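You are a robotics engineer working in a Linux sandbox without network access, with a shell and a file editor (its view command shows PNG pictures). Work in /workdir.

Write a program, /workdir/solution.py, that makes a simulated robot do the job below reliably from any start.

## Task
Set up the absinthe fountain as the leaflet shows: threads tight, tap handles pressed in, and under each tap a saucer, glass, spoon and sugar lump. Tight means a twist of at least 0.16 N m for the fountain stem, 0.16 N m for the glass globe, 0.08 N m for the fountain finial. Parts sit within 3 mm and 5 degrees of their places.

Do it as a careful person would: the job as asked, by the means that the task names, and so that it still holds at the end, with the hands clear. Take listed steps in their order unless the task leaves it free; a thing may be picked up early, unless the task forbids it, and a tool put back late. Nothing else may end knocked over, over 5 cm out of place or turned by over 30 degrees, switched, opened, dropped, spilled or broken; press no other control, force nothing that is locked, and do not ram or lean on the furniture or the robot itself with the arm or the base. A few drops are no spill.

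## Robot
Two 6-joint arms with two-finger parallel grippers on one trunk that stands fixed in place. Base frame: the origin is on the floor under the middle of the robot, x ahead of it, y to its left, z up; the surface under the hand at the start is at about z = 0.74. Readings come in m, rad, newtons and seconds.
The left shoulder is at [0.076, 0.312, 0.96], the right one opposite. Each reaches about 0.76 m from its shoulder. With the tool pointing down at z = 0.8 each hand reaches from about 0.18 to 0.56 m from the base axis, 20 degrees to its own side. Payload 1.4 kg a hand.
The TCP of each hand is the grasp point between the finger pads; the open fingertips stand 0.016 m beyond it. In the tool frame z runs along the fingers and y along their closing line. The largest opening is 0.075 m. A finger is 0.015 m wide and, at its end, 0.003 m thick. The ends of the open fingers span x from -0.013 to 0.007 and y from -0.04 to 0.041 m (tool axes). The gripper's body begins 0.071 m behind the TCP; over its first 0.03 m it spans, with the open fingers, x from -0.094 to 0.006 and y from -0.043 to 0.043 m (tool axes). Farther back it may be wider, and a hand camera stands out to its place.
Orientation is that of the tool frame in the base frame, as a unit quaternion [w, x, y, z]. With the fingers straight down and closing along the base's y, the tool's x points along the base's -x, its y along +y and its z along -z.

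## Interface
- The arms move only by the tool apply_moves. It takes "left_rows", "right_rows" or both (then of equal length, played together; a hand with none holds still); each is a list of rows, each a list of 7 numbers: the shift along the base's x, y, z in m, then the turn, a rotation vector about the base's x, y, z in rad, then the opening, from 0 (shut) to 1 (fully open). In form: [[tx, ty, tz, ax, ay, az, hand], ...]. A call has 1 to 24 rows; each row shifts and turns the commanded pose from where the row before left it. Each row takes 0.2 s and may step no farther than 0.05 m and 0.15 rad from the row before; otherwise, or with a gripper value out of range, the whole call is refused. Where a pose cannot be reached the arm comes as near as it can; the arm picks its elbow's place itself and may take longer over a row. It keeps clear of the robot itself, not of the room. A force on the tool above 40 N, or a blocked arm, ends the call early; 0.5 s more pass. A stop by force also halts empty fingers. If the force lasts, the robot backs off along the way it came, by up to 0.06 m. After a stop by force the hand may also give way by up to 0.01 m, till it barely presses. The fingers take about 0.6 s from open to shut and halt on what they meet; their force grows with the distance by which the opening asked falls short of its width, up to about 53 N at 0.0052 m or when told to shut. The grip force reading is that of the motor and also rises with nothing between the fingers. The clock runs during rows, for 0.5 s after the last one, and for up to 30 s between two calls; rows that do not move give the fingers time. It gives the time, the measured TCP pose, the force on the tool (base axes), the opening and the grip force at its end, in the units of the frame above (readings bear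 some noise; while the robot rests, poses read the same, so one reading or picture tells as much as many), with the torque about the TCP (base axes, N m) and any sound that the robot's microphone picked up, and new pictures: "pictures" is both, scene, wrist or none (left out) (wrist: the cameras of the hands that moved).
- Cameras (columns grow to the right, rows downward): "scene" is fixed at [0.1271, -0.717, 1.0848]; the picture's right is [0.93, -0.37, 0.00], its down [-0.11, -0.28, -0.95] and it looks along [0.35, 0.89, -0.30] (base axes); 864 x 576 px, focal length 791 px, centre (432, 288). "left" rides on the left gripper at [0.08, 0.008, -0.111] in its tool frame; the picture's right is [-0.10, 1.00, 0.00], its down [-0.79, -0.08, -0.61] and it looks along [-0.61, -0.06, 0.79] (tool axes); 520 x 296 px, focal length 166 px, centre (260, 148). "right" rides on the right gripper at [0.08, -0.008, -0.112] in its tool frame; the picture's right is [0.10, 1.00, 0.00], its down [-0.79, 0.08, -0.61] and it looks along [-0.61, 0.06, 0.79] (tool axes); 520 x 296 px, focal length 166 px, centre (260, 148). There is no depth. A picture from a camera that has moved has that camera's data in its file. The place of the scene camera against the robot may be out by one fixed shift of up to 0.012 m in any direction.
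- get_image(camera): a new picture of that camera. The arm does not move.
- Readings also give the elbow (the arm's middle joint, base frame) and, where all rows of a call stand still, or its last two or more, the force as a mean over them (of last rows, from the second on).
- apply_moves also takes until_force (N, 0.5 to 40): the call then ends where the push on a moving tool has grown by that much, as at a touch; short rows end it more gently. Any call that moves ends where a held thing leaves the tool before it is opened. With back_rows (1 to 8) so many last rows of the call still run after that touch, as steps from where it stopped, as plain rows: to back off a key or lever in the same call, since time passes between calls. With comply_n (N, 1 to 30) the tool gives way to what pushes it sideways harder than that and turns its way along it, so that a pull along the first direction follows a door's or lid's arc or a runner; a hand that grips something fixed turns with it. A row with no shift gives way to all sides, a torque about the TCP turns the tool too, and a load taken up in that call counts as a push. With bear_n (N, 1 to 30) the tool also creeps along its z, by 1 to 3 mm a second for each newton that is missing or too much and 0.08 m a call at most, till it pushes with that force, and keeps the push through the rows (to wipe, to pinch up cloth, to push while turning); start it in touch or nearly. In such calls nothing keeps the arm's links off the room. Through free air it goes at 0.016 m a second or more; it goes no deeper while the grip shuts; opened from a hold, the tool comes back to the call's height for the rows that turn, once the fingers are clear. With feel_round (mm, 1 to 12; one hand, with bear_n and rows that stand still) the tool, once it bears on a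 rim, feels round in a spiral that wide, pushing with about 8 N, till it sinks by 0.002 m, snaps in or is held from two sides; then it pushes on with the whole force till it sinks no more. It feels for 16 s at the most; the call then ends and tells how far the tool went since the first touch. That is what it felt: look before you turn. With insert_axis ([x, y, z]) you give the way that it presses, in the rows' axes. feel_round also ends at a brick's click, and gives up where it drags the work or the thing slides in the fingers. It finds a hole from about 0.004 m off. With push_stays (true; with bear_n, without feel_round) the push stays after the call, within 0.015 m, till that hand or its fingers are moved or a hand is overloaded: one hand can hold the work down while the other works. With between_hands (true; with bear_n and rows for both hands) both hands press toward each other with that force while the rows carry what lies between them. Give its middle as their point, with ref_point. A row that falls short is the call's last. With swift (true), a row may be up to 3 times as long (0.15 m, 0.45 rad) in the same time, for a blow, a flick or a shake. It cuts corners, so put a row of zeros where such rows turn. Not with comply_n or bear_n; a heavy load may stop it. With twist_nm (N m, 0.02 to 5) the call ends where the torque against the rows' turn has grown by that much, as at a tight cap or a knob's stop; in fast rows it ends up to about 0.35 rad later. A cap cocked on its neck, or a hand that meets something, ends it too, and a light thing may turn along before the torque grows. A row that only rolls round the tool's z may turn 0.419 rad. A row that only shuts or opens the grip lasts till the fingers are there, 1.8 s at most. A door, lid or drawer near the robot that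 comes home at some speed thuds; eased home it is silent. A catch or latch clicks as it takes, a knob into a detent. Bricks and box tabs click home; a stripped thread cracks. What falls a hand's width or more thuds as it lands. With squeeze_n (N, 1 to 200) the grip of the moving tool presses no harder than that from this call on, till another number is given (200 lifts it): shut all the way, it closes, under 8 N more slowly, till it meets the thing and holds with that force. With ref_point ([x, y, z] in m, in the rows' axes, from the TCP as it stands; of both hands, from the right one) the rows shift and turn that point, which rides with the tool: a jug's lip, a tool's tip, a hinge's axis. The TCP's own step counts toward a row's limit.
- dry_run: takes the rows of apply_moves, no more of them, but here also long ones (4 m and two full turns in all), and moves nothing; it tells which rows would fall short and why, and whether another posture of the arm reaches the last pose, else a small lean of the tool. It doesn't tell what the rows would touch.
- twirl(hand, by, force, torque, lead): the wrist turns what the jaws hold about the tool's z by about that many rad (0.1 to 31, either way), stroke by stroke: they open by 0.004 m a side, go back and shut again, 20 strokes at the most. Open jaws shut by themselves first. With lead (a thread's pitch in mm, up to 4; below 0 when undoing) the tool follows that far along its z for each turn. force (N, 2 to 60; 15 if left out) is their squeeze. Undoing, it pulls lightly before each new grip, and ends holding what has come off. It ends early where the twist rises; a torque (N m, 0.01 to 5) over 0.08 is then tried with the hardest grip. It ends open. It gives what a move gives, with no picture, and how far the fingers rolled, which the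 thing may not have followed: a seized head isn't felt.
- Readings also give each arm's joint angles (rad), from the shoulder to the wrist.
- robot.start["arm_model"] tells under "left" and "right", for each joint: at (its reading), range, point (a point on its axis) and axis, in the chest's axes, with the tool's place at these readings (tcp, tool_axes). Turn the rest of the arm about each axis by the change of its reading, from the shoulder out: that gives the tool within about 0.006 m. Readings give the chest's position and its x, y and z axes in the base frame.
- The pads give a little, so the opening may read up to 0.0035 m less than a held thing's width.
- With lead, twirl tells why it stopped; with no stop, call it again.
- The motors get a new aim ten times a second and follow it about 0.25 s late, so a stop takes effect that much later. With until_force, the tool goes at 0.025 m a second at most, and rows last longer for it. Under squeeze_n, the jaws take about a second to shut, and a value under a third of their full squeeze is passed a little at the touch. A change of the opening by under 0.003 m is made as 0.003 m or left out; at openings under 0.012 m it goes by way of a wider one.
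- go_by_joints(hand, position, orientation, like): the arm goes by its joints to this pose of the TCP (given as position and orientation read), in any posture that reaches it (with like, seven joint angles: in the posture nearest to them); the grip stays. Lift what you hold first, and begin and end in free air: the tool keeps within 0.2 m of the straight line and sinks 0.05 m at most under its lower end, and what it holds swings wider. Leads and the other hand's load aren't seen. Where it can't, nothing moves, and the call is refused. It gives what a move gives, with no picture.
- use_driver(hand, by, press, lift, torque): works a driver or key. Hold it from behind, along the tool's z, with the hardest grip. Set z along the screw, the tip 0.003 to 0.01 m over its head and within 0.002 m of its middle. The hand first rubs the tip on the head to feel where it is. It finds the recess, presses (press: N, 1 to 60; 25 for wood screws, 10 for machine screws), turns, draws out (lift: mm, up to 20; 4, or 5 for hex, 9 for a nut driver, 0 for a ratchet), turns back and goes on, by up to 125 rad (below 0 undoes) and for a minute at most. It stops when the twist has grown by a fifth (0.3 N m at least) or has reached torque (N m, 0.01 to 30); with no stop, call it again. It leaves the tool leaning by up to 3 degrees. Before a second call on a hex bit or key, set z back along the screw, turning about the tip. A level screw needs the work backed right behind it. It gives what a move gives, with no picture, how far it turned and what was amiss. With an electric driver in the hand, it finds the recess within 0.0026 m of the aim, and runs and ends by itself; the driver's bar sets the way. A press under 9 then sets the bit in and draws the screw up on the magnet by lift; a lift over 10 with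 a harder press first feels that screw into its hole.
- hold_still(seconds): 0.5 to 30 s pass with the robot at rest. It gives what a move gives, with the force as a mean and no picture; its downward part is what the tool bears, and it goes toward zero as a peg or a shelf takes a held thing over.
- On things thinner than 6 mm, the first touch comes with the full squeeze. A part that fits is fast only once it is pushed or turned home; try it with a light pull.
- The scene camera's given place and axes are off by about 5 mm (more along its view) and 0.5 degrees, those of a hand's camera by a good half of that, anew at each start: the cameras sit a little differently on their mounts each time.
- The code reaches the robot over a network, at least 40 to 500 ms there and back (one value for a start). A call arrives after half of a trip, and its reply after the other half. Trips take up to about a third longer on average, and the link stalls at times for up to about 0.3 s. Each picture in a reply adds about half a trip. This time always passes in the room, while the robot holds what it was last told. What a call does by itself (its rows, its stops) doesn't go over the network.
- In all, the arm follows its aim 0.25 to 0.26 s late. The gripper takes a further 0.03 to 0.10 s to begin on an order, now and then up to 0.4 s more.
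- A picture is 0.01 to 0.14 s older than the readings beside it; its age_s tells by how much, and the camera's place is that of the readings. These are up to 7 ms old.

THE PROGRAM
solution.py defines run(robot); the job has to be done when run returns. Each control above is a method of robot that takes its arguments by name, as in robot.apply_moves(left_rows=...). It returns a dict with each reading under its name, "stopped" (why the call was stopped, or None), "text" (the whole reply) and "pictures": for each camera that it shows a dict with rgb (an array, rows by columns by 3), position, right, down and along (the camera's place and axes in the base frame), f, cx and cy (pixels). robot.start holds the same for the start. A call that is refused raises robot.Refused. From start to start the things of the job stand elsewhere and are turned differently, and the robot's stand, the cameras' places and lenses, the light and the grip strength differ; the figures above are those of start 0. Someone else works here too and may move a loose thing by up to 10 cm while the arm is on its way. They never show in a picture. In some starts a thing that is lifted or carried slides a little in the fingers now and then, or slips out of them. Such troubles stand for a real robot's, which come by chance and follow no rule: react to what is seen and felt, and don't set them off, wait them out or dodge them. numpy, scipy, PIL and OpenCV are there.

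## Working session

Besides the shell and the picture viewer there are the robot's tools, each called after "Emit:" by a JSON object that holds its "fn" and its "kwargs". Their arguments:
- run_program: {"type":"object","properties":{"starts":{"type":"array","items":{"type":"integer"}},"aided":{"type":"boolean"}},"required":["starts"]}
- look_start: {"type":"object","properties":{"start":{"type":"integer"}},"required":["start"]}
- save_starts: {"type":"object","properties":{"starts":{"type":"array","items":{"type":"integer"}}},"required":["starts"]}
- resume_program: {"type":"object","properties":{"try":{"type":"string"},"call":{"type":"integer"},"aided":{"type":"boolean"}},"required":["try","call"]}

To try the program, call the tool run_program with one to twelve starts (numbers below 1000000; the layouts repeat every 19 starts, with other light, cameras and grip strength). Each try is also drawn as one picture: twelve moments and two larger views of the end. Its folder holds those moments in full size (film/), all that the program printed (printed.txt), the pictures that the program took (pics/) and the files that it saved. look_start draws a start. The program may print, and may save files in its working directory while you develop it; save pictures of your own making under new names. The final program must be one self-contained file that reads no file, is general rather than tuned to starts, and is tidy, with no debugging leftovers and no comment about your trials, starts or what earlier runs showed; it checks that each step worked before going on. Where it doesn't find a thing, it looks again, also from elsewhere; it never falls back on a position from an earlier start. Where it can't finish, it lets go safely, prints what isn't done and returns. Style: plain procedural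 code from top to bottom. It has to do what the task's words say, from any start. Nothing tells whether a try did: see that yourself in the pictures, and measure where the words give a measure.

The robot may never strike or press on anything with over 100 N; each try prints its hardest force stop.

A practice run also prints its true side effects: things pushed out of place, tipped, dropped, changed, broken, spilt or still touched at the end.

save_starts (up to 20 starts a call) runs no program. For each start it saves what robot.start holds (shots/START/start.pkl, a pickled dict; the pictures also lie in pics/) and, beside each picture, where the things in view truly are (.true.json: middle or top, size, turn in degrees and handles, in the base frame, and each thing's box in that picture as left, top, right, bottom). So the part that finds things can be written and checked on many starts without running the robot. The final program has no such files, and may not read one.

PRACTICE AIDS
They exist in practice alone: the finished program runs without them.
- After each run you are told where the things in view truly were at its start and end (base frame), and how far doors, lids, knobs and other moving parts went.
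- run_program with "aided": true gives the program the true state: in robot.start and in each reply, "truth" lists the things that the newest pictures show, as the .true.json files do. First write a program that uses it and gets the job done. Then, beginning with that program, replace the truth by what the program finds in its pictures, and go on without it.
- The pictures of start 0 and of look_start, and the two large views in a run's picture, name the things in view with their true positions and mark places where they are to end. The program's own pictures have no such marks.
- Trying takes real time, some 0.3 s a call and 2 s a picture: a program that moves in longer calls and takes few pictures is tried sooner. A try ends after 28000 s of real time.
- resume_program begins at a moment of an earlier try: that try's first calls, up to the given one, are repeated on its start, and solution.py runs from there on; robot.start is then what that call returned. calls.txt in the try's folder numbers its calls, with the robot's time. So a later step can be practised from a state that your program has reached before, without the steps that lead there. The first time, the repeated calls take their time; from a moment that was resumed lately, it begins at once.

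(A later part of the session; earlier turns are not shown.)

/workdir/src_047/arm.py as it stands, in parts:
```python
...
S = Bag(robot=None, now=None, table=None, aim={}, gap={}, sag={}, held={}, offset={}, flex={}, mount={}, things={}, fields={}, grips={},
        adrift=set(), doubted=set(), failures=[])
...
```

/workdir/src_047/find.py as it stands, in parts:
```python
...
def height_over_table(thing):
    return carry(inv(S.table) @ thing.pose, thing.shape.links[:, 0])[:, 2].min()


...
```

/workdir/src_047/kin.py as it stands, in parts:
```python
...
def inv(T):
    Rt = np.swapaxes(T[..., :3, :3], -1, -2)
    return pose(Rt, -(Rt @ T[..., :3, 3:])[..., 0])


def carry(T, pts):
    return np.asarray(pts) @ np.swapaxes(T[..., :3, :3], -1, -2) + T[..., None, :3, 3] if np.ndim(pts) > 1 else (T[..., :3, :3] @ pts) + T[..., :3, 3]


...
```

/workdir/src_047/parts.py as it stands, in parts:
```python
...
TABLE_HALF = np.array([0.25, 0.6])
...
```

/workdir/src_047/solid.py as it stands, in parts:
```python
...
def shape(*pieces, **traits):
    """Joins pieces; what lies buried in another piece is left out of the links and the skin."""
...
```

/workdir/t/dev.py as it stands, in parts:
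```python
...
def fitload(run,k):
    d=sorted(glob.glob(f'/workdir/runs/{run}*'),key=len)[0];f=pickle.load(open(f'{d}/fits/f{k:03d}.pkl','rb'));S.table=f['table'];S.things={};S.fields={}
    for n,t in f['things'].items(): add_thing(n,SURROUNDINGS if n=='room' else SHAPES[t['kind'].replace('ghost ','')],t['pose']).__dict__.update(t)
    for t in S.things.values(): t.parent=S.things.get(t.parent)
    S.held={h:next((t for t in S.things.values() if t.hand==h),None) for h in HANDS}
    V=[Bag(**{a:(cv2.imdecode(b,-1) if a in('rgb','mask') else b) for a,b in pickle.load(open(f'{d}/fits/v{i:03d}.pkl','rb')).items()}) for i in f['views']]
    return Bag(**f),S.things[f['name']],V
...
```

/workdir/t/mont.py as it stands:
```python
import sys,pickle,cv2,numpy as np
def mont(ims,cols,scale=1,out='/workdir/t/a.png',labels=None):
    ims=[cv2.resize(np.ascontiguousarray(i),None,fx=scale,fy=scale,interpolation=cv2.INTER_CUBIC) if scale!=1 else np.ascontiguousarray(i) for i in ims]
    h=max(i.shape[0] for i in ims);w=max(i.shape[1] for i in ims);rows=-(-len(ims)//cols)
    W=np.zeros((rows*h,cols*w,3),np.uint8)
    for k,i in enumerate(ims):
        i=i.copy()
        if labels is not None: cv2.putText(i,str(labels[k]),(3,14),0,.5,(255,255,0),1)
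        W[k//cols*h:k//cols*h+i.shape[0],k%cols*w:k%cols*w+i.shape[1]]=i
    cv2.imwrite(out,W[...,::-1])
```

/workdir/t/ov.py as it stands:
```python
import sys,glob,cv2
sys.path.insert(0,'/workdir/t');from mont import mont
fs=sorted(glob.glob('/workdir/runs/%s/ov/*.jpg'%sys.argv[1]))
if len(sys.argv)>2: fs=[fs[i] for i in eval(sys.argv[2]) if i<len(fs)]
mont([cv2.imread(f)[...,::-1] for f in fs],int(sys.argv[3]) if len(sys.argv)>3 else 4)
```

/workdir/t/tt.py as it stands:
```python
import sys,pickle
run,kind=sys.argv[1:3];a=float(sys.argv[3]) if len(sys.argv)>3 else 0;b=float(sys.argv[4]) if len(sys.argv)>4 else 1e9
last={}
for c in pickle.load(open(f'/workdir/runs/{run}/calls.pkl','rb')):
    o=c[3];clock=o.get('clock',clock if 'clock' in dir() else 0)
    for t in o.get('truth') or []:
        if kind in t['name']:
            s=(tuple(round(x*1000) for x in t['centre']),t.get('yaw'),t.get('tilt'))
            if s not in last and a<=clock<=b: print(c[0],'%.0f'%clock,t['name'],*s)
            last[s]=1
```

```bash
cd /workdir; sed -n 25,98p runs/047_start47/log.txt | cut -c1-200; python3 t/tt.py 047_start47 stem | head -40; cat runs/047_start47/printed.txt | tail
```

```text
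  163 ===== stem left c5.5 at [ 0.   0.  94.3] w31/38 p29/66 to [368.3  81.8 762.5] stop
  198   [0] place stem d[-3.9 -1. -0.7] r[0.2 0.1 -0.6] sup [21] [208]
  198 TROUBLE the stem is not where it was
  225   [1] found 0.44 stem d[3.4 0.9 -4.2] r[-1.1 -0.7 0.1] sup [38 31 27 30] [217 241 225 200]
  225 ===== stem left c5.5 at [ 0.   0.  99.9] w31/38 p31/75 to [ 364.5 -145.8  762.6] stop
  241   [2] place stem d[-0.8 -0.3 -0.5] r[1.  0.6 -0.3] sup [35] [146]
  245   [3] place stem d[0.1 -2.5 -1. ] r[0.3 0.2 1. ] sup [38 40] [149 147]
  260   settle blocked [-1.  -1.5 -4. ] [ -0.9  -4.  -13.3] F[-0.3  0.2  1.9] M[-0.04, 0.04, -0.03] gap 38.0 grip 0
  267 TROUBLE the stem could not be reached
  292   [4] found 0.41 stem d[3.4 -0. -3.1] r[-1.2 -0.7 -0.7] sup [34 32 30 25] [206 170 172 217]
  292 ===== stem left c8.4 at [  0.    0.  110.5] w28/38 p29/55 to [ 287.7 -181.9  763.8] stop
  306   [5] place stem d[-2.2 -1.7 -0.6] r[0.3 0.2 0. ] sup [27] [175]
  310   [6] place stem d[-0.4 0.3 -0.9] r[0.4 0.3 0.5] sup [29 30] [179 170]
  318   settle blocked [-1.4 -0.7 -3.4] [ -1.9  -3.2 -13.6] F[-2.4 -2.1  1.9] M[-0.01, 0.06, 0.01] gap 38.0 grip 0
  324 TROUBLE the stem could not be reached
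  375   [7] found 0.45 stem d[-1.3 -3.9 -2.6] r[-1.5 -0.9 1. ] sup [31 27 26 39 31 39] [135 261 129 133 261 117]
  375 ===== stem left c10.3 at [  0.    0.  116.4] w27/37 p28/63 to [386.1  68.5 762.2] stop
  387   [8] place stem d[-2.3 -2. -0.6] r[0.3 0.2 0.7] sup [30] [157]
  391   [9] place stem d[0.6 -0.3 -0.8] r[0.3 0.2 0. ] sup [27 29] [159 161]
  398   settle blocked [-0.9 -1.3 -3.3] [ -1.5  -4.6 -13. ] F[-1.  -1.6  1. ] M[0.02, -0.03, -0.05] gap 38.0 grip 0
  400   [10] place stem d[0.6 0.4 -1. ] r[-0.1 -0. -0. ] sup [28 30 24] [161 156 149]
  404   settle blocked [-0.7 -0.5 -4.3] [ -2.2  -3.2 -13.4] F[-1.5 -1.3  1.1] M[-0.03, 0.0, -0.01] gap 38.0 grip 0
  407   shut, expected 26.7 F[0.2 0.3 0.8] M[0.02, 0.05, 0.03] gap 25.0 grip 50
  413   [11] hold stem d[1.1 -1.7 2.3] r[-0.5 0.1 -1.1] sup [40] [127]
  413    #204 apply_moves heard: thud | stopped in row 19 (left hand): the held thing left the tool; the commanded pose is now the measured one
  420   aim found [2.  1.9 9.3]
  420    #205 apply_moves heard: thud, thud
  424 TROUBLE the stem slipped out of the fingers
  473   [12] found 0.53 stem d[-0.3 -5.7 3.9] r[1.3 0.2 -0. ] sup [44 37 42 38 49] [244 196 235 129 246]
  473 ===== stem left c3.6 at [ 0.  0. 84.] w31/45 p62/21 to [419.8 280.2 763.6] final
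  484   [13] neighbour spoon 1 d[-0.5 0.9 0. ] r[0. 0. 0.9] sup [6] [136]
  484 TROUBLE the spoon 1 has been moved
  511   [14] found 0.24 spoon 1 d[-7.9 -1.  1. ] r[0. -0.4 -1.4] sup [35 22 23 13] [155 101  99  91]
  511   [15] found 0.26 spoon 1 d[3.2 -5.7 0.1] r[-0.8 0.5 -7.3] sup [ 9 43] [101  77]
  564   [16] found 0.33 spoon 1 d[0.8 0.7 2.6] r[-0.6 1.8 -0.5] sup [18 46 40 40 28 29 26 29] [103 156 108 190 132  58  74  92]
  564   [17] found 0.31 spoon 1 d[-1.7 -0.3 1.7] r[-0.3 1.8 0.7] sup [43 40 41 28 29 23 29 26] [164 112 193 133  56  73  91 120]
  751   [18] found 0.35 spoon 1 d[0.3 1. 2.8] r[-0.6 3.1 -2.2] sup [24 43 46 35 33 28 43 27] [104  97 161 187 108 134 109 144]
  751 ===== stem left c2.9 at [ 0.  0. 84.] w31/45 p62/21 to [419.8 280.2 763.6] final
  765   [19] neighbour spoon 2 d[0.7 0.2 -0. ] r[-0. -0. -0.7] sup [5] [61]
  765 TROUBLE the spoon 2 has been moved
  791   [20] found 0.21 spoon 2 d[-2.2 -6.4 0.9] r[0.  0.1 -4.5] sup [37 13 10 20] [115  94  86  57]
  791   [21] found 0.22 spoon 2 d[1.1 -1.4 -1.1] r[0.3 0.2 -0.5] sup [29 18 15 26] [80 81 76 65]
  839   [22] found 0.15 spoon 2 d[-7.5 -8.1 -3.4] r[-0.  0.1 8. ] sup [17 13 19 15  0  0  0  8] [ 57 159  97  71   0   0   0  30]
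  839   [23] found 0.34 spoon 2 d[-0.7 -1.4 3.3] r[0.1 2. -1.4] sup [33 37 33 38 24 31 34 41] [112 141  74 100 157  87  51 101]
  839 ===== stem left c2.1 at [ 0.   0.  93.6] w31/53 p59/24 to [419.8 280.2 763.6] final
  874   [24] place stem d[-1.4 -0.2 0.2] r[-0.6 -0.1 0.1] sup [37] [239]
  884   [25] place stem d[0.1 -0.3 0.1] r[-0.1 -0. -0.1] sup [37 43] [238 190]
  888   settle blocked [ -7.6  -2.7 -13.2] [ -5.4  -4.3 -17. ] F[2.4 0.3 2.5] M[-0.12, 0.07, -0.07] gap 53.5 grip 0
  893 TROUBLE the stem could not be reached
 1061   [26] found 0.46 stem d[-1.9 -7.3 6.4] r[1.5 0.2 -0.1] sup [45 29 38 44 33 40 45 31] [171 213 238 108 111 131 173  86]
 1061 ===== stem left c4.5 at [ 0.   0.  94.4] w31/41 p50/28 to [419.8 280.2 763.6] final
 1079   [27] neighbour saucer 2 d[2.4 3.8 0.5] r[0.1 0.1 0.2] sup [14] [145]
 1079 TROUBLE the saucer 2 has been moved
 1105   [28] found 0.27 saucer 2 d[-2.4 1.8 2.5] r[0.6 0.2 -0. ] sup [25 18 17 24] [137 126 148 135]
 1105   [29] found 0.28 saucer 2 d[-2.2 1.4 1.7] r[0.3 0.1 -0. ] sup [23 13 21 23] [127 107 143 124]
 1154   [30] found 0.34 saucer 2 d[-0.9 3.  4.3] r[2.5 0.6 -0. ] sup [26 27 23 23 27 31 26 17] [136 134 142 142 118 120  73 116]
 1154 ===== stem left c4.2 at [ 0.   0.  96.5] w31/45 p51/16 to [419.8 280.2 763.6] final
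 1160   [31] place stem d[-0.5 -0.1 0.1] r[-0.5 -0.1 0.1] sup [44] [241]
 1164   [32] place stem d[-0.5 0.5 -0.1] r[0.3 0. 0.1] sup [44 36] [240 233]
 1168   settle blocked [ -9.9  -6.4 -16.7] [ -7.7  -4.4 -19.3] F[-4.2 -3.5  5.6] M[-0.1, 0.03, -0.03] gap 45.4 grip 0
 1174 TROUBLE the stem could not be reached
 1335   [33] found 0.40 stem d[-3.2 -3.5 1.9] r[0.2 0. 1.2] sup [39 37 39 33 34 36 36 30] [237 181 152 149 231 204  86  72]
 1335 ===== stem left c6.5 at [  0.    0.  128.7] w23/30 p39/14 to [419.8 280.2 763.6] final
 1352   [34] place stem d[1.5 0.5 0.2] r[-0.3 -0. -0.5] sup [45] [156]
 1356   [35] place stem d[0.6 -0.3 -0.1] r[0.1 0. 0. ] sup [45 46] [155 181]
 1360   settle blocked [ -8.2  -8.9 -21.2] [ -5.6  -8.1 -22.7] F[-2.5 -0.7  3.7] M[-0.05, 0.04, 0.01] gap 30.2 grip 0
 1366 TROUBLE the stem could not be reached
 1539   [36] found 0.37 stem d[0.6 -0.9 0.1] r[-0.7 0. -0.8] sup [40 40 26 29 41 33 20 25] [255 242 131 135 202 219  43 105]
 1539 ===== stem left c7.8 at [  0.    0.  157.9] w18/28 p35/7 to [419.8 280.2 763.6] final
 1557   [37] place stem d[-0.6 -0.4 -0.3] r[0.6 -0.  0.5] sup [39] [141]
 1561   [38] place stem d[0.3 -0.6 -0.4] r[-0.1 0.  0.2] sup [39 42] [140 179]
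 1565   settle blocked [ -7.9 -10.5 -22.7] [ -5.   -9.2 -24.2] F[-4.5 -1.2  5.7] M[0.0, 0.05, -0.03] gap 27.2 grip 0
 1571 TROUBLE the stem could not be reached
 1575 checkpoint end call 755 cpu 264
1 4 fountain stem (616, 773, 755) 31.0 90
124 256 fountain stem (623, 777, 755) 31.0 90
200 407 fountain stem (627, 779, 756) 32.0 90
201 412 fountain stem (556, 838, 792) 32.0 89
204 420 fountain stem (548, 613, 762) -171.0 94
205 422 fountain stem (528, 609, 762) 171.0 94
408 888 fountain stem (534, 610, 762) -178.0 94
409 890 fountain stem (533, 610, 762) -178.0 94
410 891 fountain stem (533, 609, 762) -178.0 94
550 1168 fountain stem (554, 613, 760) -176.0 93
650 1360 fountain stem (580, 614, 758) -148.0 92
651 1362 fountain stem (576, 614, 758) -173.0 92
751 1565 fountain stem (598, 613, 760) -5.0 91
754 1571 fountain stem (594, 614, 760) -5.0 91
Stopped: the stem could not be reached.
Not done: stem, bar, washer, globe, handle 1, handle 2, guard, finial, lid, saucer 1, saucer 2, glass 1, glass 2, spoon 1, spoon 2, sugar 1, sugar 2.
```

```bash
cd /workdir; for k in rack spoon saucer; do python3 t/tt.py 047_start47 $k | head -12; done; for d in runs/0[34]*_start9 runs/0[34]*_start28 runs/0[34]*_start47; do echo $d; grep -E "=====|TROUBLE|checkpoint" $d/log.txt 2>/dev/null | grep -i stem | head -8 | cut -c1-150; done; python3 t/ov.py 047_start47 "[0,1,2,3,5,6,10,11]" 4
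```

```text
1 4 absinthe spoon (443, 600, 753) -180.0 0
1 4 absinthe spoon (443, 520, 753) -180.0 0
204 420 absinthe spoon (508, 601, 891) -179.0 60
204 420 absinthe spoon (568, 496, 1022) 176.0 95
205 422 absinthe spoon (504, 600, 766) 174.0 157
205 422 absinthe spoon (555, 465, 752) 9.0 8
408 888 absinthe spoon (514, 601, 768) 173.0 159
409 890 absinthe spoon (512, 600, 767) 172.0 157
411 893 absinthe spoon (499, 591, 761) 167.0 160
550 1168 absinthe spoon (516, 605, 763) 148.0 164
551 1170 absinthe spoon (517, 605, 761) 149.0 161
650 1360 absinthe spoon (547, 622, 763) 155.0 161
1 4 bistro saucer (326, 730, 750) 49.0 0
1 4 bistro saucer (485, 720, 750) -90.0 0
204 420 bistro saucer (499, 726, 763) -100.0 24
205 422 bistro saucer (492, 724, 754) -102.0 7
408 888 bistro saucer (492, 724, 755) -100.0 8
409 890 bistro saucer (491, 724, 754) -100.0 7
550 1168 bistro saucer (508, 731, 771) -99.0 46
650 1360 bistro saucer (498, 726, 750) -102.0 0
runs/045_start9
runs/046_start9
runs/043_start28
  151 ===== stem left c10.9 at [  0.    0.  146.6] w20/30 p41/3 to [285.6 366.7 740.3] stop
  235 ===== stem left c0.6 at [  0.    0.  204.1] w29/51 p81/81 to [419.8 279.9 763.2] final
  305 checkpoint stem_started call 164 cpu 68
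  305 ===== tighten stem left c4.2 [  0.    0.  205.6] 18 pitch 68
  599 checkpoint stem call 321 cpu 69
runs/047_start47
  163 ===== stem left c5.5 at [ 0.   0.  94.3] w31/38 p29/66 to [368.3  81.8 762.5] stop
  198 TROUBLE the stem is not where it was
  225 ===== stem left c5.5 at [ 0.   0.  99.9] w31/38 p31/75 to [ 364.5 -145.8  762.6] stop
  267 TROUBLE the stem could not be reached
  292 ===== stem left c8.4 at [  0.    0.  110.5] w28/38 p29/55 to [ 287.7 -181.9  763.8] stop
  324 TROUBLE the stem could not be reached
  375 ===== stem left c10.3 at [  0.    0.  116.4] w27/37 p28/63 to [386.1  68.5 762.2] stop
  424 TROUBLE the stem slipped out of the fingers
```

View /workdir/t/a.png

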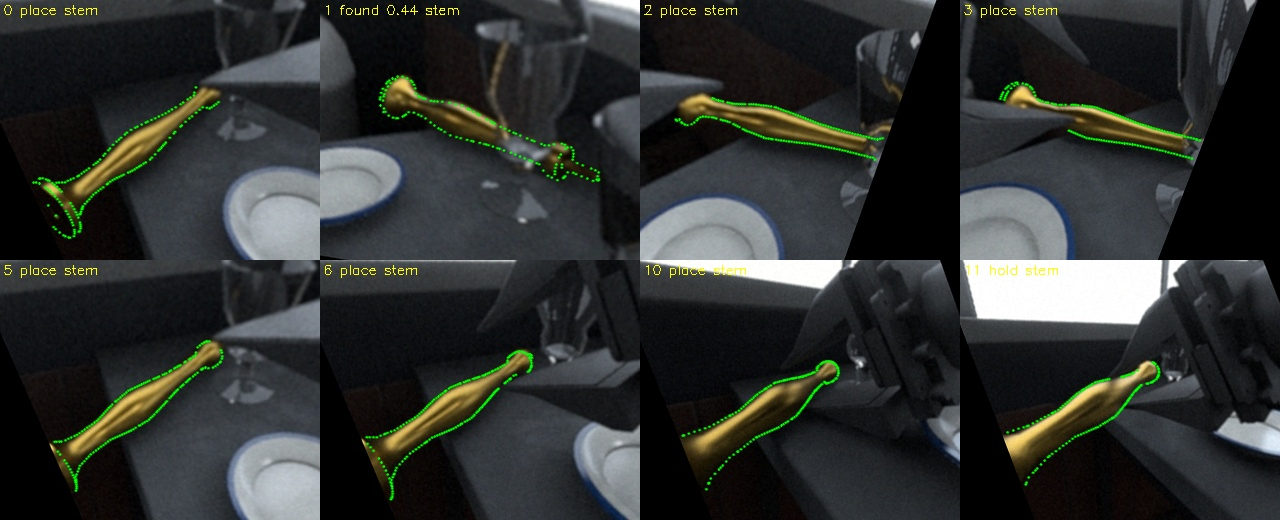

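```bash
cd /workdir; cat src/find.py
```

```text
PAINTED = {GOLD: GOLD, WOOD: WOOD, RED: RED, BLUE: BLUE, BLACK: BLACK, WHITE: WHITE, STEEL: WHITE}


def on_table(x, y, yaw, rest):
    return S.table @ pose(axis_turn(2, yaw), np.stack(np.broadcast_arrays(x, y, 0), -1)) @ rest


def up():
    return S.table[:3, 2]


def horizontal(vector):
    return vector - (vector @ up()) * up()


def middle(thing):
    return carry(world_pose(thing), thing.shape.centre)


def height_over_table(thing):
    return carry(inv(S.table) @ thing.pose, thing.shape.links[:, 0])[:, 2].min()


def grid_over(low, high, step):
    return [np.arange(a, b + step / 2, step) for a, b in zip(low, high)]


def level_warp(view, image, xs, ys, height):
    """What a picture shows at the cells of a level grid over the table, and how far ahead these lie."""
    M = (inv(view.pose) @ S.table)[:3] @ np.array([[xs[1] - xs[0], 0, xs[0]], [0, ys[1] - ys[0], ys[0]], [0, 0, height], [0, 0, 1]])
    H = np.array([[view.f, 0, view.centre[0]], [0, view.f, view.centre[1]], [0, 0, 1]]) @ M
    depth = np.float32(M[2, 0] * np.arange(len(xs)) + M[2, 2]) + np.float32(M[2, 1] * np.arange(len(ys)))[:, None]
    return cv2.warpPerspective(image, H, (len(xs), len(ys)), flags=cv2.INTER_LINEAR | cv2.WARP_INVERSE_MAP), depth


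def cover(mask, view, piece, place):
    pixels, depth = project(view, carry(place @ piece.place, piece.skin[::len(piece.skin) // 500 + 1, :3]))
    if (depth > 0.02).sum() > 3:
        outline = cv2.convexHull(np.int32(pixels[depth > 0.02].round()))
        cv2.polylines(cv2.fillConvexPoly(mask, outline, 1), [outline], True, 1, 3)
    return mask


def open_view(view, paint=None, skip=()):
    """The pixels that show neither an arm nor a known thing of that paint."""
    mask = view.mask.copy()
    pixels, depth = project(view, view.arm[:, :3])
    for (u, v), d, r in zip(pixels[depth > 0.05], depth[depth > 0.05], view.arm[depth > 0.05, 3]):
        cv2.circle(mask, (int(u), int(v)), int(r / d * view.f), 1, -1)
    for thing in S.things.values():
        for piece in thing.shape.pieces:
            if thing.name not in skip and not thing.lost and paint is not None and PAINTED.get(piece.material) == paint:
                cover(mask, view, piece, place_in(view, thing))
    return np.float32(mask == 0)


def paint_layers(views, paint, xs, ys, heights, skip):
    """For each height, how well the pictures agree that the cells of a grid have that paint."""
    sums = np.zeros((len(heights), len(ys), len(xs), 2), np.float32)
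    leaflet = S.things.get("leaflet")
    board = inv(leaflet.pose @ leaflet.shape.pieces[0].place) @ S.table if leaflet else np.eye(4)
    behind = [board[0, 0] * xs + board[0, 1] * ys[:, None] + board[0, 2] * height + board[0, 3] > 0 for height in heights]
    for view in views:
        free = open_view(view, paint, skip)
        screen = cover(np.zeros_like(free), view, leaflet.shape.pieces[0], leaflet.pose) if leaflet else 0 * free
        image = np.dstack([np.float32(likeness(view, np.float32(view.rgb), paint)) * free, free, screen])
        for total, height, far in zip(sums, heights, behind):
            seen, depth = level_warp(view, image, xs, ys, height)
            total += seen[..., :2] * ((depth > 0.04) * (1 - far * seen[..., 2]) / (depth * depth + 0.02))[..., None]
    return sums[..., 0] / (sums[..., 1] + 4)


def yaws_of(form, rest, step):
    upright = rest[2, 2] > 0.999
    if upright and form.folds == 0:
        return np.zeros(1)
    span = 2 * np.pi / (form.folds if upright else 1)
    return np.linspace(0, span, int(np.clip(span * form.size / step, 6, 72)), endpoint=False)


def best_cells(scores, yaws, xs, ys, rest, apart, count):
    """The places at the highest peaks of scores that are given for each yaw and cell."""
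    top = scores.max(0)
    rows, columns = np.nonzero(top == ndimage.maximum_filter(top, 2 * int(apart / (xs[1] - xs[0])) + 1))
    found = []
    for k in np.argsort(-top[rows, columns])[:count]:
        i, j = rows[k], columns[k]
        found.append((float(top[i, j]), on_table(xs[j], ys[i], yaws[scores[:, i, j].argmax()], rest)))
    return found


def paint_scan(form, rest, views, low, high, skip=()):
    """Likely places of a shape on the table, going by its colours."""
    cell = np.clip(form.size / 22, 0.003, 0.007)
    xs, ys = grid_over(low - form.size / 2, high + form.size / 2, cell)
    side = np.arange(-int(form.size / cell) - 4, int(form.size / cell) + 5) * cell
    flat = np.stack(np.meshgrid(side, side), -1).reshape(-1, 2)
    yaws = yaws_of(form, rest, 2.2 * cell)
    scores = np.zeros((len(yaws), len(ys), len(xs)), np.float32)
    heights = carry(rest, form.skin)[:, 2]
    shown = form.normals @ rest[2, :3] > -0.3
    paints = {PAINTED[m] for m in set(form.paints) if m in PAINTED and (form.paints == m).mean() > 0.03}
    for paint in paints:
        pieces = [p for p in form.pieces if PAINTED.get(p.material) == paint]
        own = shown & np.isin(form.paints, [p.material for p in pieces])
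        levels = np.unique(np.round(np.percentile(heights[own], (15, 40, 65, 90)) / 0.003)) * 0.003
        away = np.array([pieces_distance(pieces, carry(inv(rest), np.c_[flat, np.full(len(flat), z)])) for z in levels])
        inside, around = away < 0.53 * cell, (away > 1.3 * cell) & (away < 3.7 * cell)
        masks = np.float32(inside / inside.sum() - 0.8 * around / around.sum()).reshape(len(levels), len(side), -1)
        for layer, mask in zip(paint_layers(views, paint, xs, ys, levels, skip), masks):
            for score, yaw in zip(scores, yaws):
                turn = cv2.getRotationMatrix2D((len(side) // 2,) * 2, -np.degrees(yaw), 1)
                score += cv2.filter2D(layer, -1, cv2.warpAffine(mask, turn, mask.shape)) / len(paints)
    scores[:, :, (xs < low[0]) | (xs > high[0])] = -1
    scores[:, (ys < low[1]) | (ys > high[1])] = -1
    return best_cells(scores, yaws, xs, ys, rest, min(form.size / 2, 0.02), 5)


def edge_field(view):
    """For eight directions, how much more of an edge each pixel is near than its surroundings are; last, if it is in view."""
    if id(view) not in S.fields:
        image = cv2.GaussianBlur(np.float32(view.rgb), (0, 0), 0.6)
        gx, gy = cv2.Sobel(image, -1, 1, 0) / 8, cv2.Sobel(image, -1, 0, 1) / 8
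        xx, yy, xy, light = (cv2.transform(x, THIRDS[None]) for x in (gx * gx, gy * gy, gx * gy, image))
        free, fields = open_view(view), []
        strength = free * (xx + yy) / (xx + yy + (0.5 * view.grain + 0.03 * (light + 20)) ** 2)
        for angle in np.float32(np.arange(8) * np.pi / 4):
            along = np.square(np.square(0.5 + ((xx - yy) * np.cos(angle) + 2 * xy * np.sin(angle)) / (2 * (xx + yy) + 1e-6)))
            near = cv2.GaussianBlur(cv2.dilate(strength * along, np.ones((3, 3))), (0, 0), 1.05)
            fields.append(near - 0.8 * cv2.blur(near, (19, 19)))
        S.fields[id(view)] = view, np.int8(100 * free * np.array(fields + [free]))
    return S.fields[id(view)][1]


def edge_scores(view, form, place, shifts, most=40):
    """How well a picture shows a shape's edges when it is shifted from a place, and how much of them it could show."""
    edges = edges_in(view, form, place, most=most)
    if len(edges.points) <= 8:
        return np.zeros((2,) + shifts.shape[:-1])
    pixels = project(view, edges.points + shifts[..., None, :])[0]
    u, v = np.moveaxis(np.clip(np.rint(pixels), 0, 2 * view.centre).astype(int), -1, 0)
    turn = np.rint(np.arctan2(edges.across[:, 1], edges.across[:, 0]) * 8 / np.pi).astype(int) % 8
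    return np.array([edge_field(view)[turn, v, u].sum(-1), edge_field(view)[8, v, u].sum(-1)])


def edge_scan(form, rest, views, low, high, skip=()):
    """Likely places of a shape on the table, going by its edges."""
    step = np.clip(form.size / 10, 0.002, 0.004)
    xs, ys = grid_over(low, high, step)
    yaws = yaws_of(form, rest, 2.5 * step)
    scores, weights = np.zeros((2, len(yaws), len(ys), len(xs)), np.float32)
    tiles = [(rows, columns) for rows in np.array_split(np.arange(len(ys)), int(np.ptp(ys) / 0.075) + 1)
             for columns in np.array_split(np.arange(len(xs)), int(np.ptp(xs) / 0.075) + 1)]
    centres = [carry(on_table(xs[c].mean(), ys[r].mean(), 0, rest), form.centre) for r, c in tiles]
    chosen = [best_views(views, centre, 7) for centre in centres]
    for view in views:
        own = [tile for tile, some in zip(tiles, chosen) if any(v is view for v in some)]
        for (rows, columns), k in product(own, range(len(yaws))):
            x, y = xs[columns], ys[rows]
            shifts = np.stack(np.meshgrid(x - x.mean(), y - y.mean()), -1) @ S.table[:3, :2].T
            score, weight = edge_scores(view, form, on_table(x.mean(), y.mean(), yaws[k], rest), shifts)
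            scores[k][np.ix_(rows, columns)] += score
            weights[k][np.ix_(rows, columns)] += weight
    return best_cells(scores / (weights + 4000), yaws, xs, ys, rest, min(form.size / 2, 0.02), 5)


def best_views(views, point, count):
    """Near pictures that show a point from different sides."""
    shown = [v for v in views if in_picture(v, *project(v, point), 12) and not behind_hand(v, point)[0]]
    ways = np.array([v.pose[:3, 3] - point for v in shown]).reshape(-1, 3)
    cost, chosen = np.log(norm(ways, axis=1)), []
    if "leaflet" in S.things and shown:
        cost += 2 * blocked(opaque(SHAPES["leaflet"], S.things["leaflet"].pose, -0.005), point + ways, point)
    for _ in range(min(count, len(shown))):
        k = cost.argmin()
        chosen.append(shown[k])
        cost += 0.4 * np.exp((unit(ways) @ unit(ways[k]) - 1) / 0.05)
        cost[k] = np.inf
    return chosen


def paint_agreement(form, place, views, skip=(), hand=None):
    """The share of a shape's visible skin that has the right colour in the pictures."""
    shares, weights = [0.5], [1e-3]
    for view in views:
        seen = place if hand is None else view.tools[hand] @ place
        points, eye = carry(seen, form.skin), view.pose[:3, 3]
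        facing = (unit(eye - points) * (form.normals @ seen[:3, :3].T)).sum(1)
        kept = np.nonzero((facing > 0.4) & in_picture(view, *project(view, points)) & np.isin(form.paints, (GOLD, WOOD, RED, WHITE)))[0]
        kept = kept[::len(kept) // 120 + 1]
        screens = opaque(form, seen) + screens_before(view, carry(seen, form.centre), form.size, skip)
        kept = kept[~blocked(screens, points[kept], eye) & ~behind_arm(view, points[kept])]
        for material in set(form.paints[kept]):
            own = kept[form.paints[kept] == material]
            shares.append(likeness(view, lookup(view.rgb, project(view, points[own])[0][None])[0].astype(np.float32), material).mean())
            weights.append(len(own))
    return np.average(shares, weights=weights)


def intrusion(form, place, skip):
    """How deep a shape at a place would lie in the known things."""
    points = carry(place, form.skin[::3])
    if any(t.shape is form and t.name not in skip and not t.lost and norm(middle(t) - carry(place, form.centre)) < 0.7 * form.size for t in S.things.values()):
        return form.size
    return max(-room_for(points, 0.0, skip), 0)


def confirm(form, start, views, skip=(), shift=0.008):
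    """Fits a shape that rests on the table to the pictures, and scores how well it explains them."""
    views = best_views(views, carry(start, form.centre), 8)
    ranges = [r for r in (0.008, 0.006, 0.004, 0.003, 0.002) if r <= shift] + [0.001, 0.0005]
    result = fit([guess(form, start, doubt(start, shift, 0.0015, 0.01 if start[:3, 2] @ up() > 0.99 else 0.03, 0.3, up()), skip)], views, ranges)
    result.paint = paint_agreement(form, result.place, views, skip)
    result.score = result.support * (1 if GLASS in form.paints else 0.5 + result.paint) * ramp(intrusion(form, result.place, skip), 0.012, 0.005)
    return result


def find_table(views):
    """Finds the table's outline in a picture from above that is put together from the views."""
    xs, ys = grid_over((0.05, -0.7), (0.98, 1.15), 0.004)
    layers = []
    for view in views:
        seen, depth = level_warp(view, np.dstack([np.log(view.rgb * view.balance + 10), open_view(view)]), xs, ys, 0)
        layers.append(np.where((seen[..., 3:] > 0.99) & (np.abs(depth[..., None] - 0.3) < 0.25), seen[..., :3], 9).astype(np.float16))
    layers = np.sort(layers, 0)
    top = np.float32(np.take_along_axis(layers, (layers < 9).sum(0, keepdims=True) // 2, 0)[0])
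    change = top - np.median(top[(np.abs(ys + 0.1) < 0.2)][:, np.abs(xs - 0.5) < 0.2], (0, 1))
    like = np.float32(np.exp(-change.var(2) / 0.04 ** 2 - change.mean(2) ** 2 / 0.5 ** 2))
    beyond = (np.abs(np.stack(np.meshgrid(*grid_over(-TABLE_HALF - 0.12, TABLE_HALF + 0.12, 0.004)), -1)) - TABLE_HALF).max(-1)
    mask = np.float32(-np.sign(beyond) * (np.abs(beyond) < 0.018))
    yaws = rad(np.arange(-10, 10.1, 0.5))
    turns = [cv2.getRotationMatrix2D((mask.shape[1] / 2, mask.shape[0] / 2), -np.degrees(yaw), 1) for yaw in yaws]
    scores = np.array([cv2.filter2D(like, -1, cv2.warpAffine(mask, turn, mask.shape[::-1]), borderType=cv2.BORDER_CONSTANT) for turn in turns])
    start = best_cells(scores, yaws, xs, ys, np.eye(4), 0.05, 1)[0][1]
    S.table = fit([guess(TABLE, start, doubt(start, 0.01, 0.01, 0.02, 0.02))], views, (0.01, 0.008, 0.006, 0.004, 0.003, 0.002, 0.001, 0.001)).place


def search(kind, views, low, high, skip=(), thorough=False):
    """The best fit of a kind of thing within a part of the table, or None."""
    form = SHAPES[kind]
    scan = edge_scan if thorough or kind in ("glass", "guard", "sugar", "globe") else paint_scan
    sought, rests = BALL if kind == "globe" else form, form.rests[:None if thorough else form.usual]
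    proposals = sorted((p for rest in (BALL.rests if sought is BALL else rests) for p in scan(sought, rest, views, low, high, skip)), key=lambda p: -p[0])
    starts = [start for value, start in proposals if value > 0.5 * proposals[0][0] and intrusion(sought, start, skip) < 0.02][:4 + 3 * thorough]
    results = sorted((confirm(sought, start, views, skip) for start in starts), key=lambda r: -r.score)
    if results and any(rest[2, 2] < 0.9 for rest in rests):
        spots = [carry(inv(S.table) @ r.place, sought.centre)[:2] for r in results[:1 + (sought is BALL)]]
        results = [] if sought is BALL else results
        for spot, rest in product(spots, rests):
            near = edge_scan(form, rest, views, spot - form.size / 4, spot + form.size / 4, skip)
            results += [confirm(form, start, views, skip, 0.004) for value, start in near[:2] if value > 0.7 * near[0][0]]
    return max(results, key=lambda r: r.score, default=None)


def level_table(views):
    """Sets the table's plane by the heights at which the things on it are seen."""
    rows = []
    for thing in [t for t in S.things.values() if t.kind in ("plinth", "saucer", "lid", "dish", "holder", "rack", "washer stand", "bar stand", "guard")]:
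        result = fit([guess(thing.shape, thing.pose, doubt(thing.pose, 0.004, 0.005, 0.01, 0.03, up()), [thing.name])],
                     best_views(views, middle(thing), 12), (0.003, 0.002, 0.001, 0.0005))
        thing.pose = result.place
        x, y, z = carry(inv(S.table), result.place[:3, 3])
        rows.append(np.array([1, x, y, z]) / np.sqrt(result.spread[5, 5] + 0.0005 ** 2))
    rows = np.r_[rows, np.diag([100, 200, 200, 0])]
    lift, along_x, along_y = np.linalg.lstsq(rows[:, :3], rows[:, 3])[0]
    S.table = S.table @ pose(rot([along_y, -along_x, 0]), (0, 0, lift))
```

```bash
cd /workdir; cat > t/d47.py <<'E'
exec(open('/workdir/t/dev.py').read())
for run,ks in (('047_start47',(0,1,2,3,4,5,6,7,8,9,10)),('043_start28',(0,1,2))):
  for k in ks:
    f,th,V=fitload(run,k)
    out=[]
    for P in (f.start,f.place):
        th.pose=P;L=inv(S.table)@P
        out.append('c %s tilt %.1f hot %.1f'%((carry(L,th.shape.centre)*1000).round(1),np.degrees(np.arccos(L[2,2])),height_over_table(th)*1000))
    print(run,k,f.what,out)
print(TABLE_HALF)
E
python3 t/d47.py; grep "stock stem" runs/047_start47/log.txt runs/043_start28/log.txt; sed -n 25,36p runs/043_start28/log.txt | cut -c1-200
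```

```text
047_start47 0 place ['c [117.4 534.   21.1] tilt 90.9 hot 0.0', 'c [112.4 532.3  19.9] tilt 91.1 hot -0.7']
047_start47 1 found 0.44 ['c [110.3 532.7  18.2] tilt 92.4 hot 0.0', 'c [114.  533.6  16.6] tilt 91.1 hot -4.0']
047_start47 2 place ['c [114.  533.6  20.6] tilt 91.1 hot -0.0', 'c [112.7 533.1  17.7] tilt 92.3 hot -0.6']
047_start47 3 place ['c [112.7 533.1  17.7] tilt 92.3 hot -0.6', 'c [114.5 531.7  16.1] tilt 92.6 hot -2.3']
047_start47 4 found 0.41 ['c [118.8 535.9  18.2] tilt 92.4 hot 0.0', 'c [121.  535.1  18. ] tilt 91.0 hot -2.8']
047_start47 5 place ['c [121.  535.1  20.8] tilt 91.0 hot -0.0', 'c [118.9 533.4  19.5] tilt 91.4 hot -0.6']
047_start47 6 place ['c [118.9 533.4  19.5] tilt 91.4 hot -0.6', 'c [119.5 534.3  17.6] tilt 91.9 hot -1.6']
047_start47 7 found 0.45 ['c [118.6 538.8  18.2] tilt 92.4 hot -0.0', 'c [119.2 535.8  19.1] tilt 90.7 hot -2.4']
047_start47 8 place ['c [119.2 535.8  21.5] tilt 90.7 hot -0.0', 'c [118.1 534.5  20.1] tilt 91.0 hot -0.7']
047_start47 9 place ['c [118.1 534.5  20.1] tilt 91.0 hot -0.7', 'c [118.7 534.2  18.5] tilt 91.4 hot -1.5']
047_start47 10 place ['c [118.7 534.2  18.5] tilt 91.4 hot -1.5', 'c [119.3 534.6  17.7] tilt 91.3 hot -2.5']
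043_start28 0 place ['c [114.8 530.9  16.4] tilt 90.5 hot -5.5', 'c [114.2 531.2  15.6] tilt 90.8 hot -5.7']
043_start28 1 place ['c [114.2 531.2  15.6] tilt 90.8 hot -5.7', 'c [115.7 531.5  14.9] tilt 90.8 hot -6.4']
043_start28 2 place ['c [115.7 531.5  14.9] tilt 90.8 hot -6.4', 'c [115.9 530.9  15.2] tilt 90.6 hot -6.5']
[0.25 0.6 ]
runs/047_start47/log.txt:  163   stock stem 0.40 [117.4 533.9  18.6]
runs/043_start28/log.txt:  151   stock stem 0.49 [114.8 530.9  18.1]
  151   stock sugar 2 0.58 [-170.9 -463.9   10.7]
  151 checkpoint stock call 94 cpu 48
  151 ===== stem left c10.9 at [  0.    0.  146.6] w20/30 p41/3 to [285.6 366.7 740.3] stop
  186   [0] place stem d[-1.3 -0.1 -0.2] r[0.3 0.2 0.4] sup [33] [164]
  189   [1] place stem d[1.1 0.1 -0.7] r[0. 0. 0.2] sup [32 38] [162 182]
  198   [2] place stem d[0.3 -0.5 -0.1] r[-0.2 -0.1 -0.1] sup [31 40 22] [165 174 179]
  198   settle blocked [-0.  -1.5 -1.1] [  1.2  -6.5 -10.2] F[-4.  -1.7  2.1] M[-0.01, 0.04, -0.06] gap 30.0 grip 0
  202   shut, expected 19.8 F[-1.4 -0.7  0.8] M[0.04, -0.06, -0.03] gap 19.9 grip 52
  208   [3] hold stem d[-0. -0. -0.1] r[0. -0. 0.] sup [2] [127]
  208   [4] hold again stem d[-0.5 2.1 1.5] r[-0.8 0.5 -0.4] sup [50] [143]
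  221   [5] hold stem d[-0.1 1.5 1.9] r[-0.4 0.5 -0.2] sup [51] [180]
  227   settle blocked [ 1.  6. -3.] [  3.7  10.9 -11.1] F[-0.1  0.2  2.3] M[0.08, 0.04, -0.03] gap 19.2 grip 51
```

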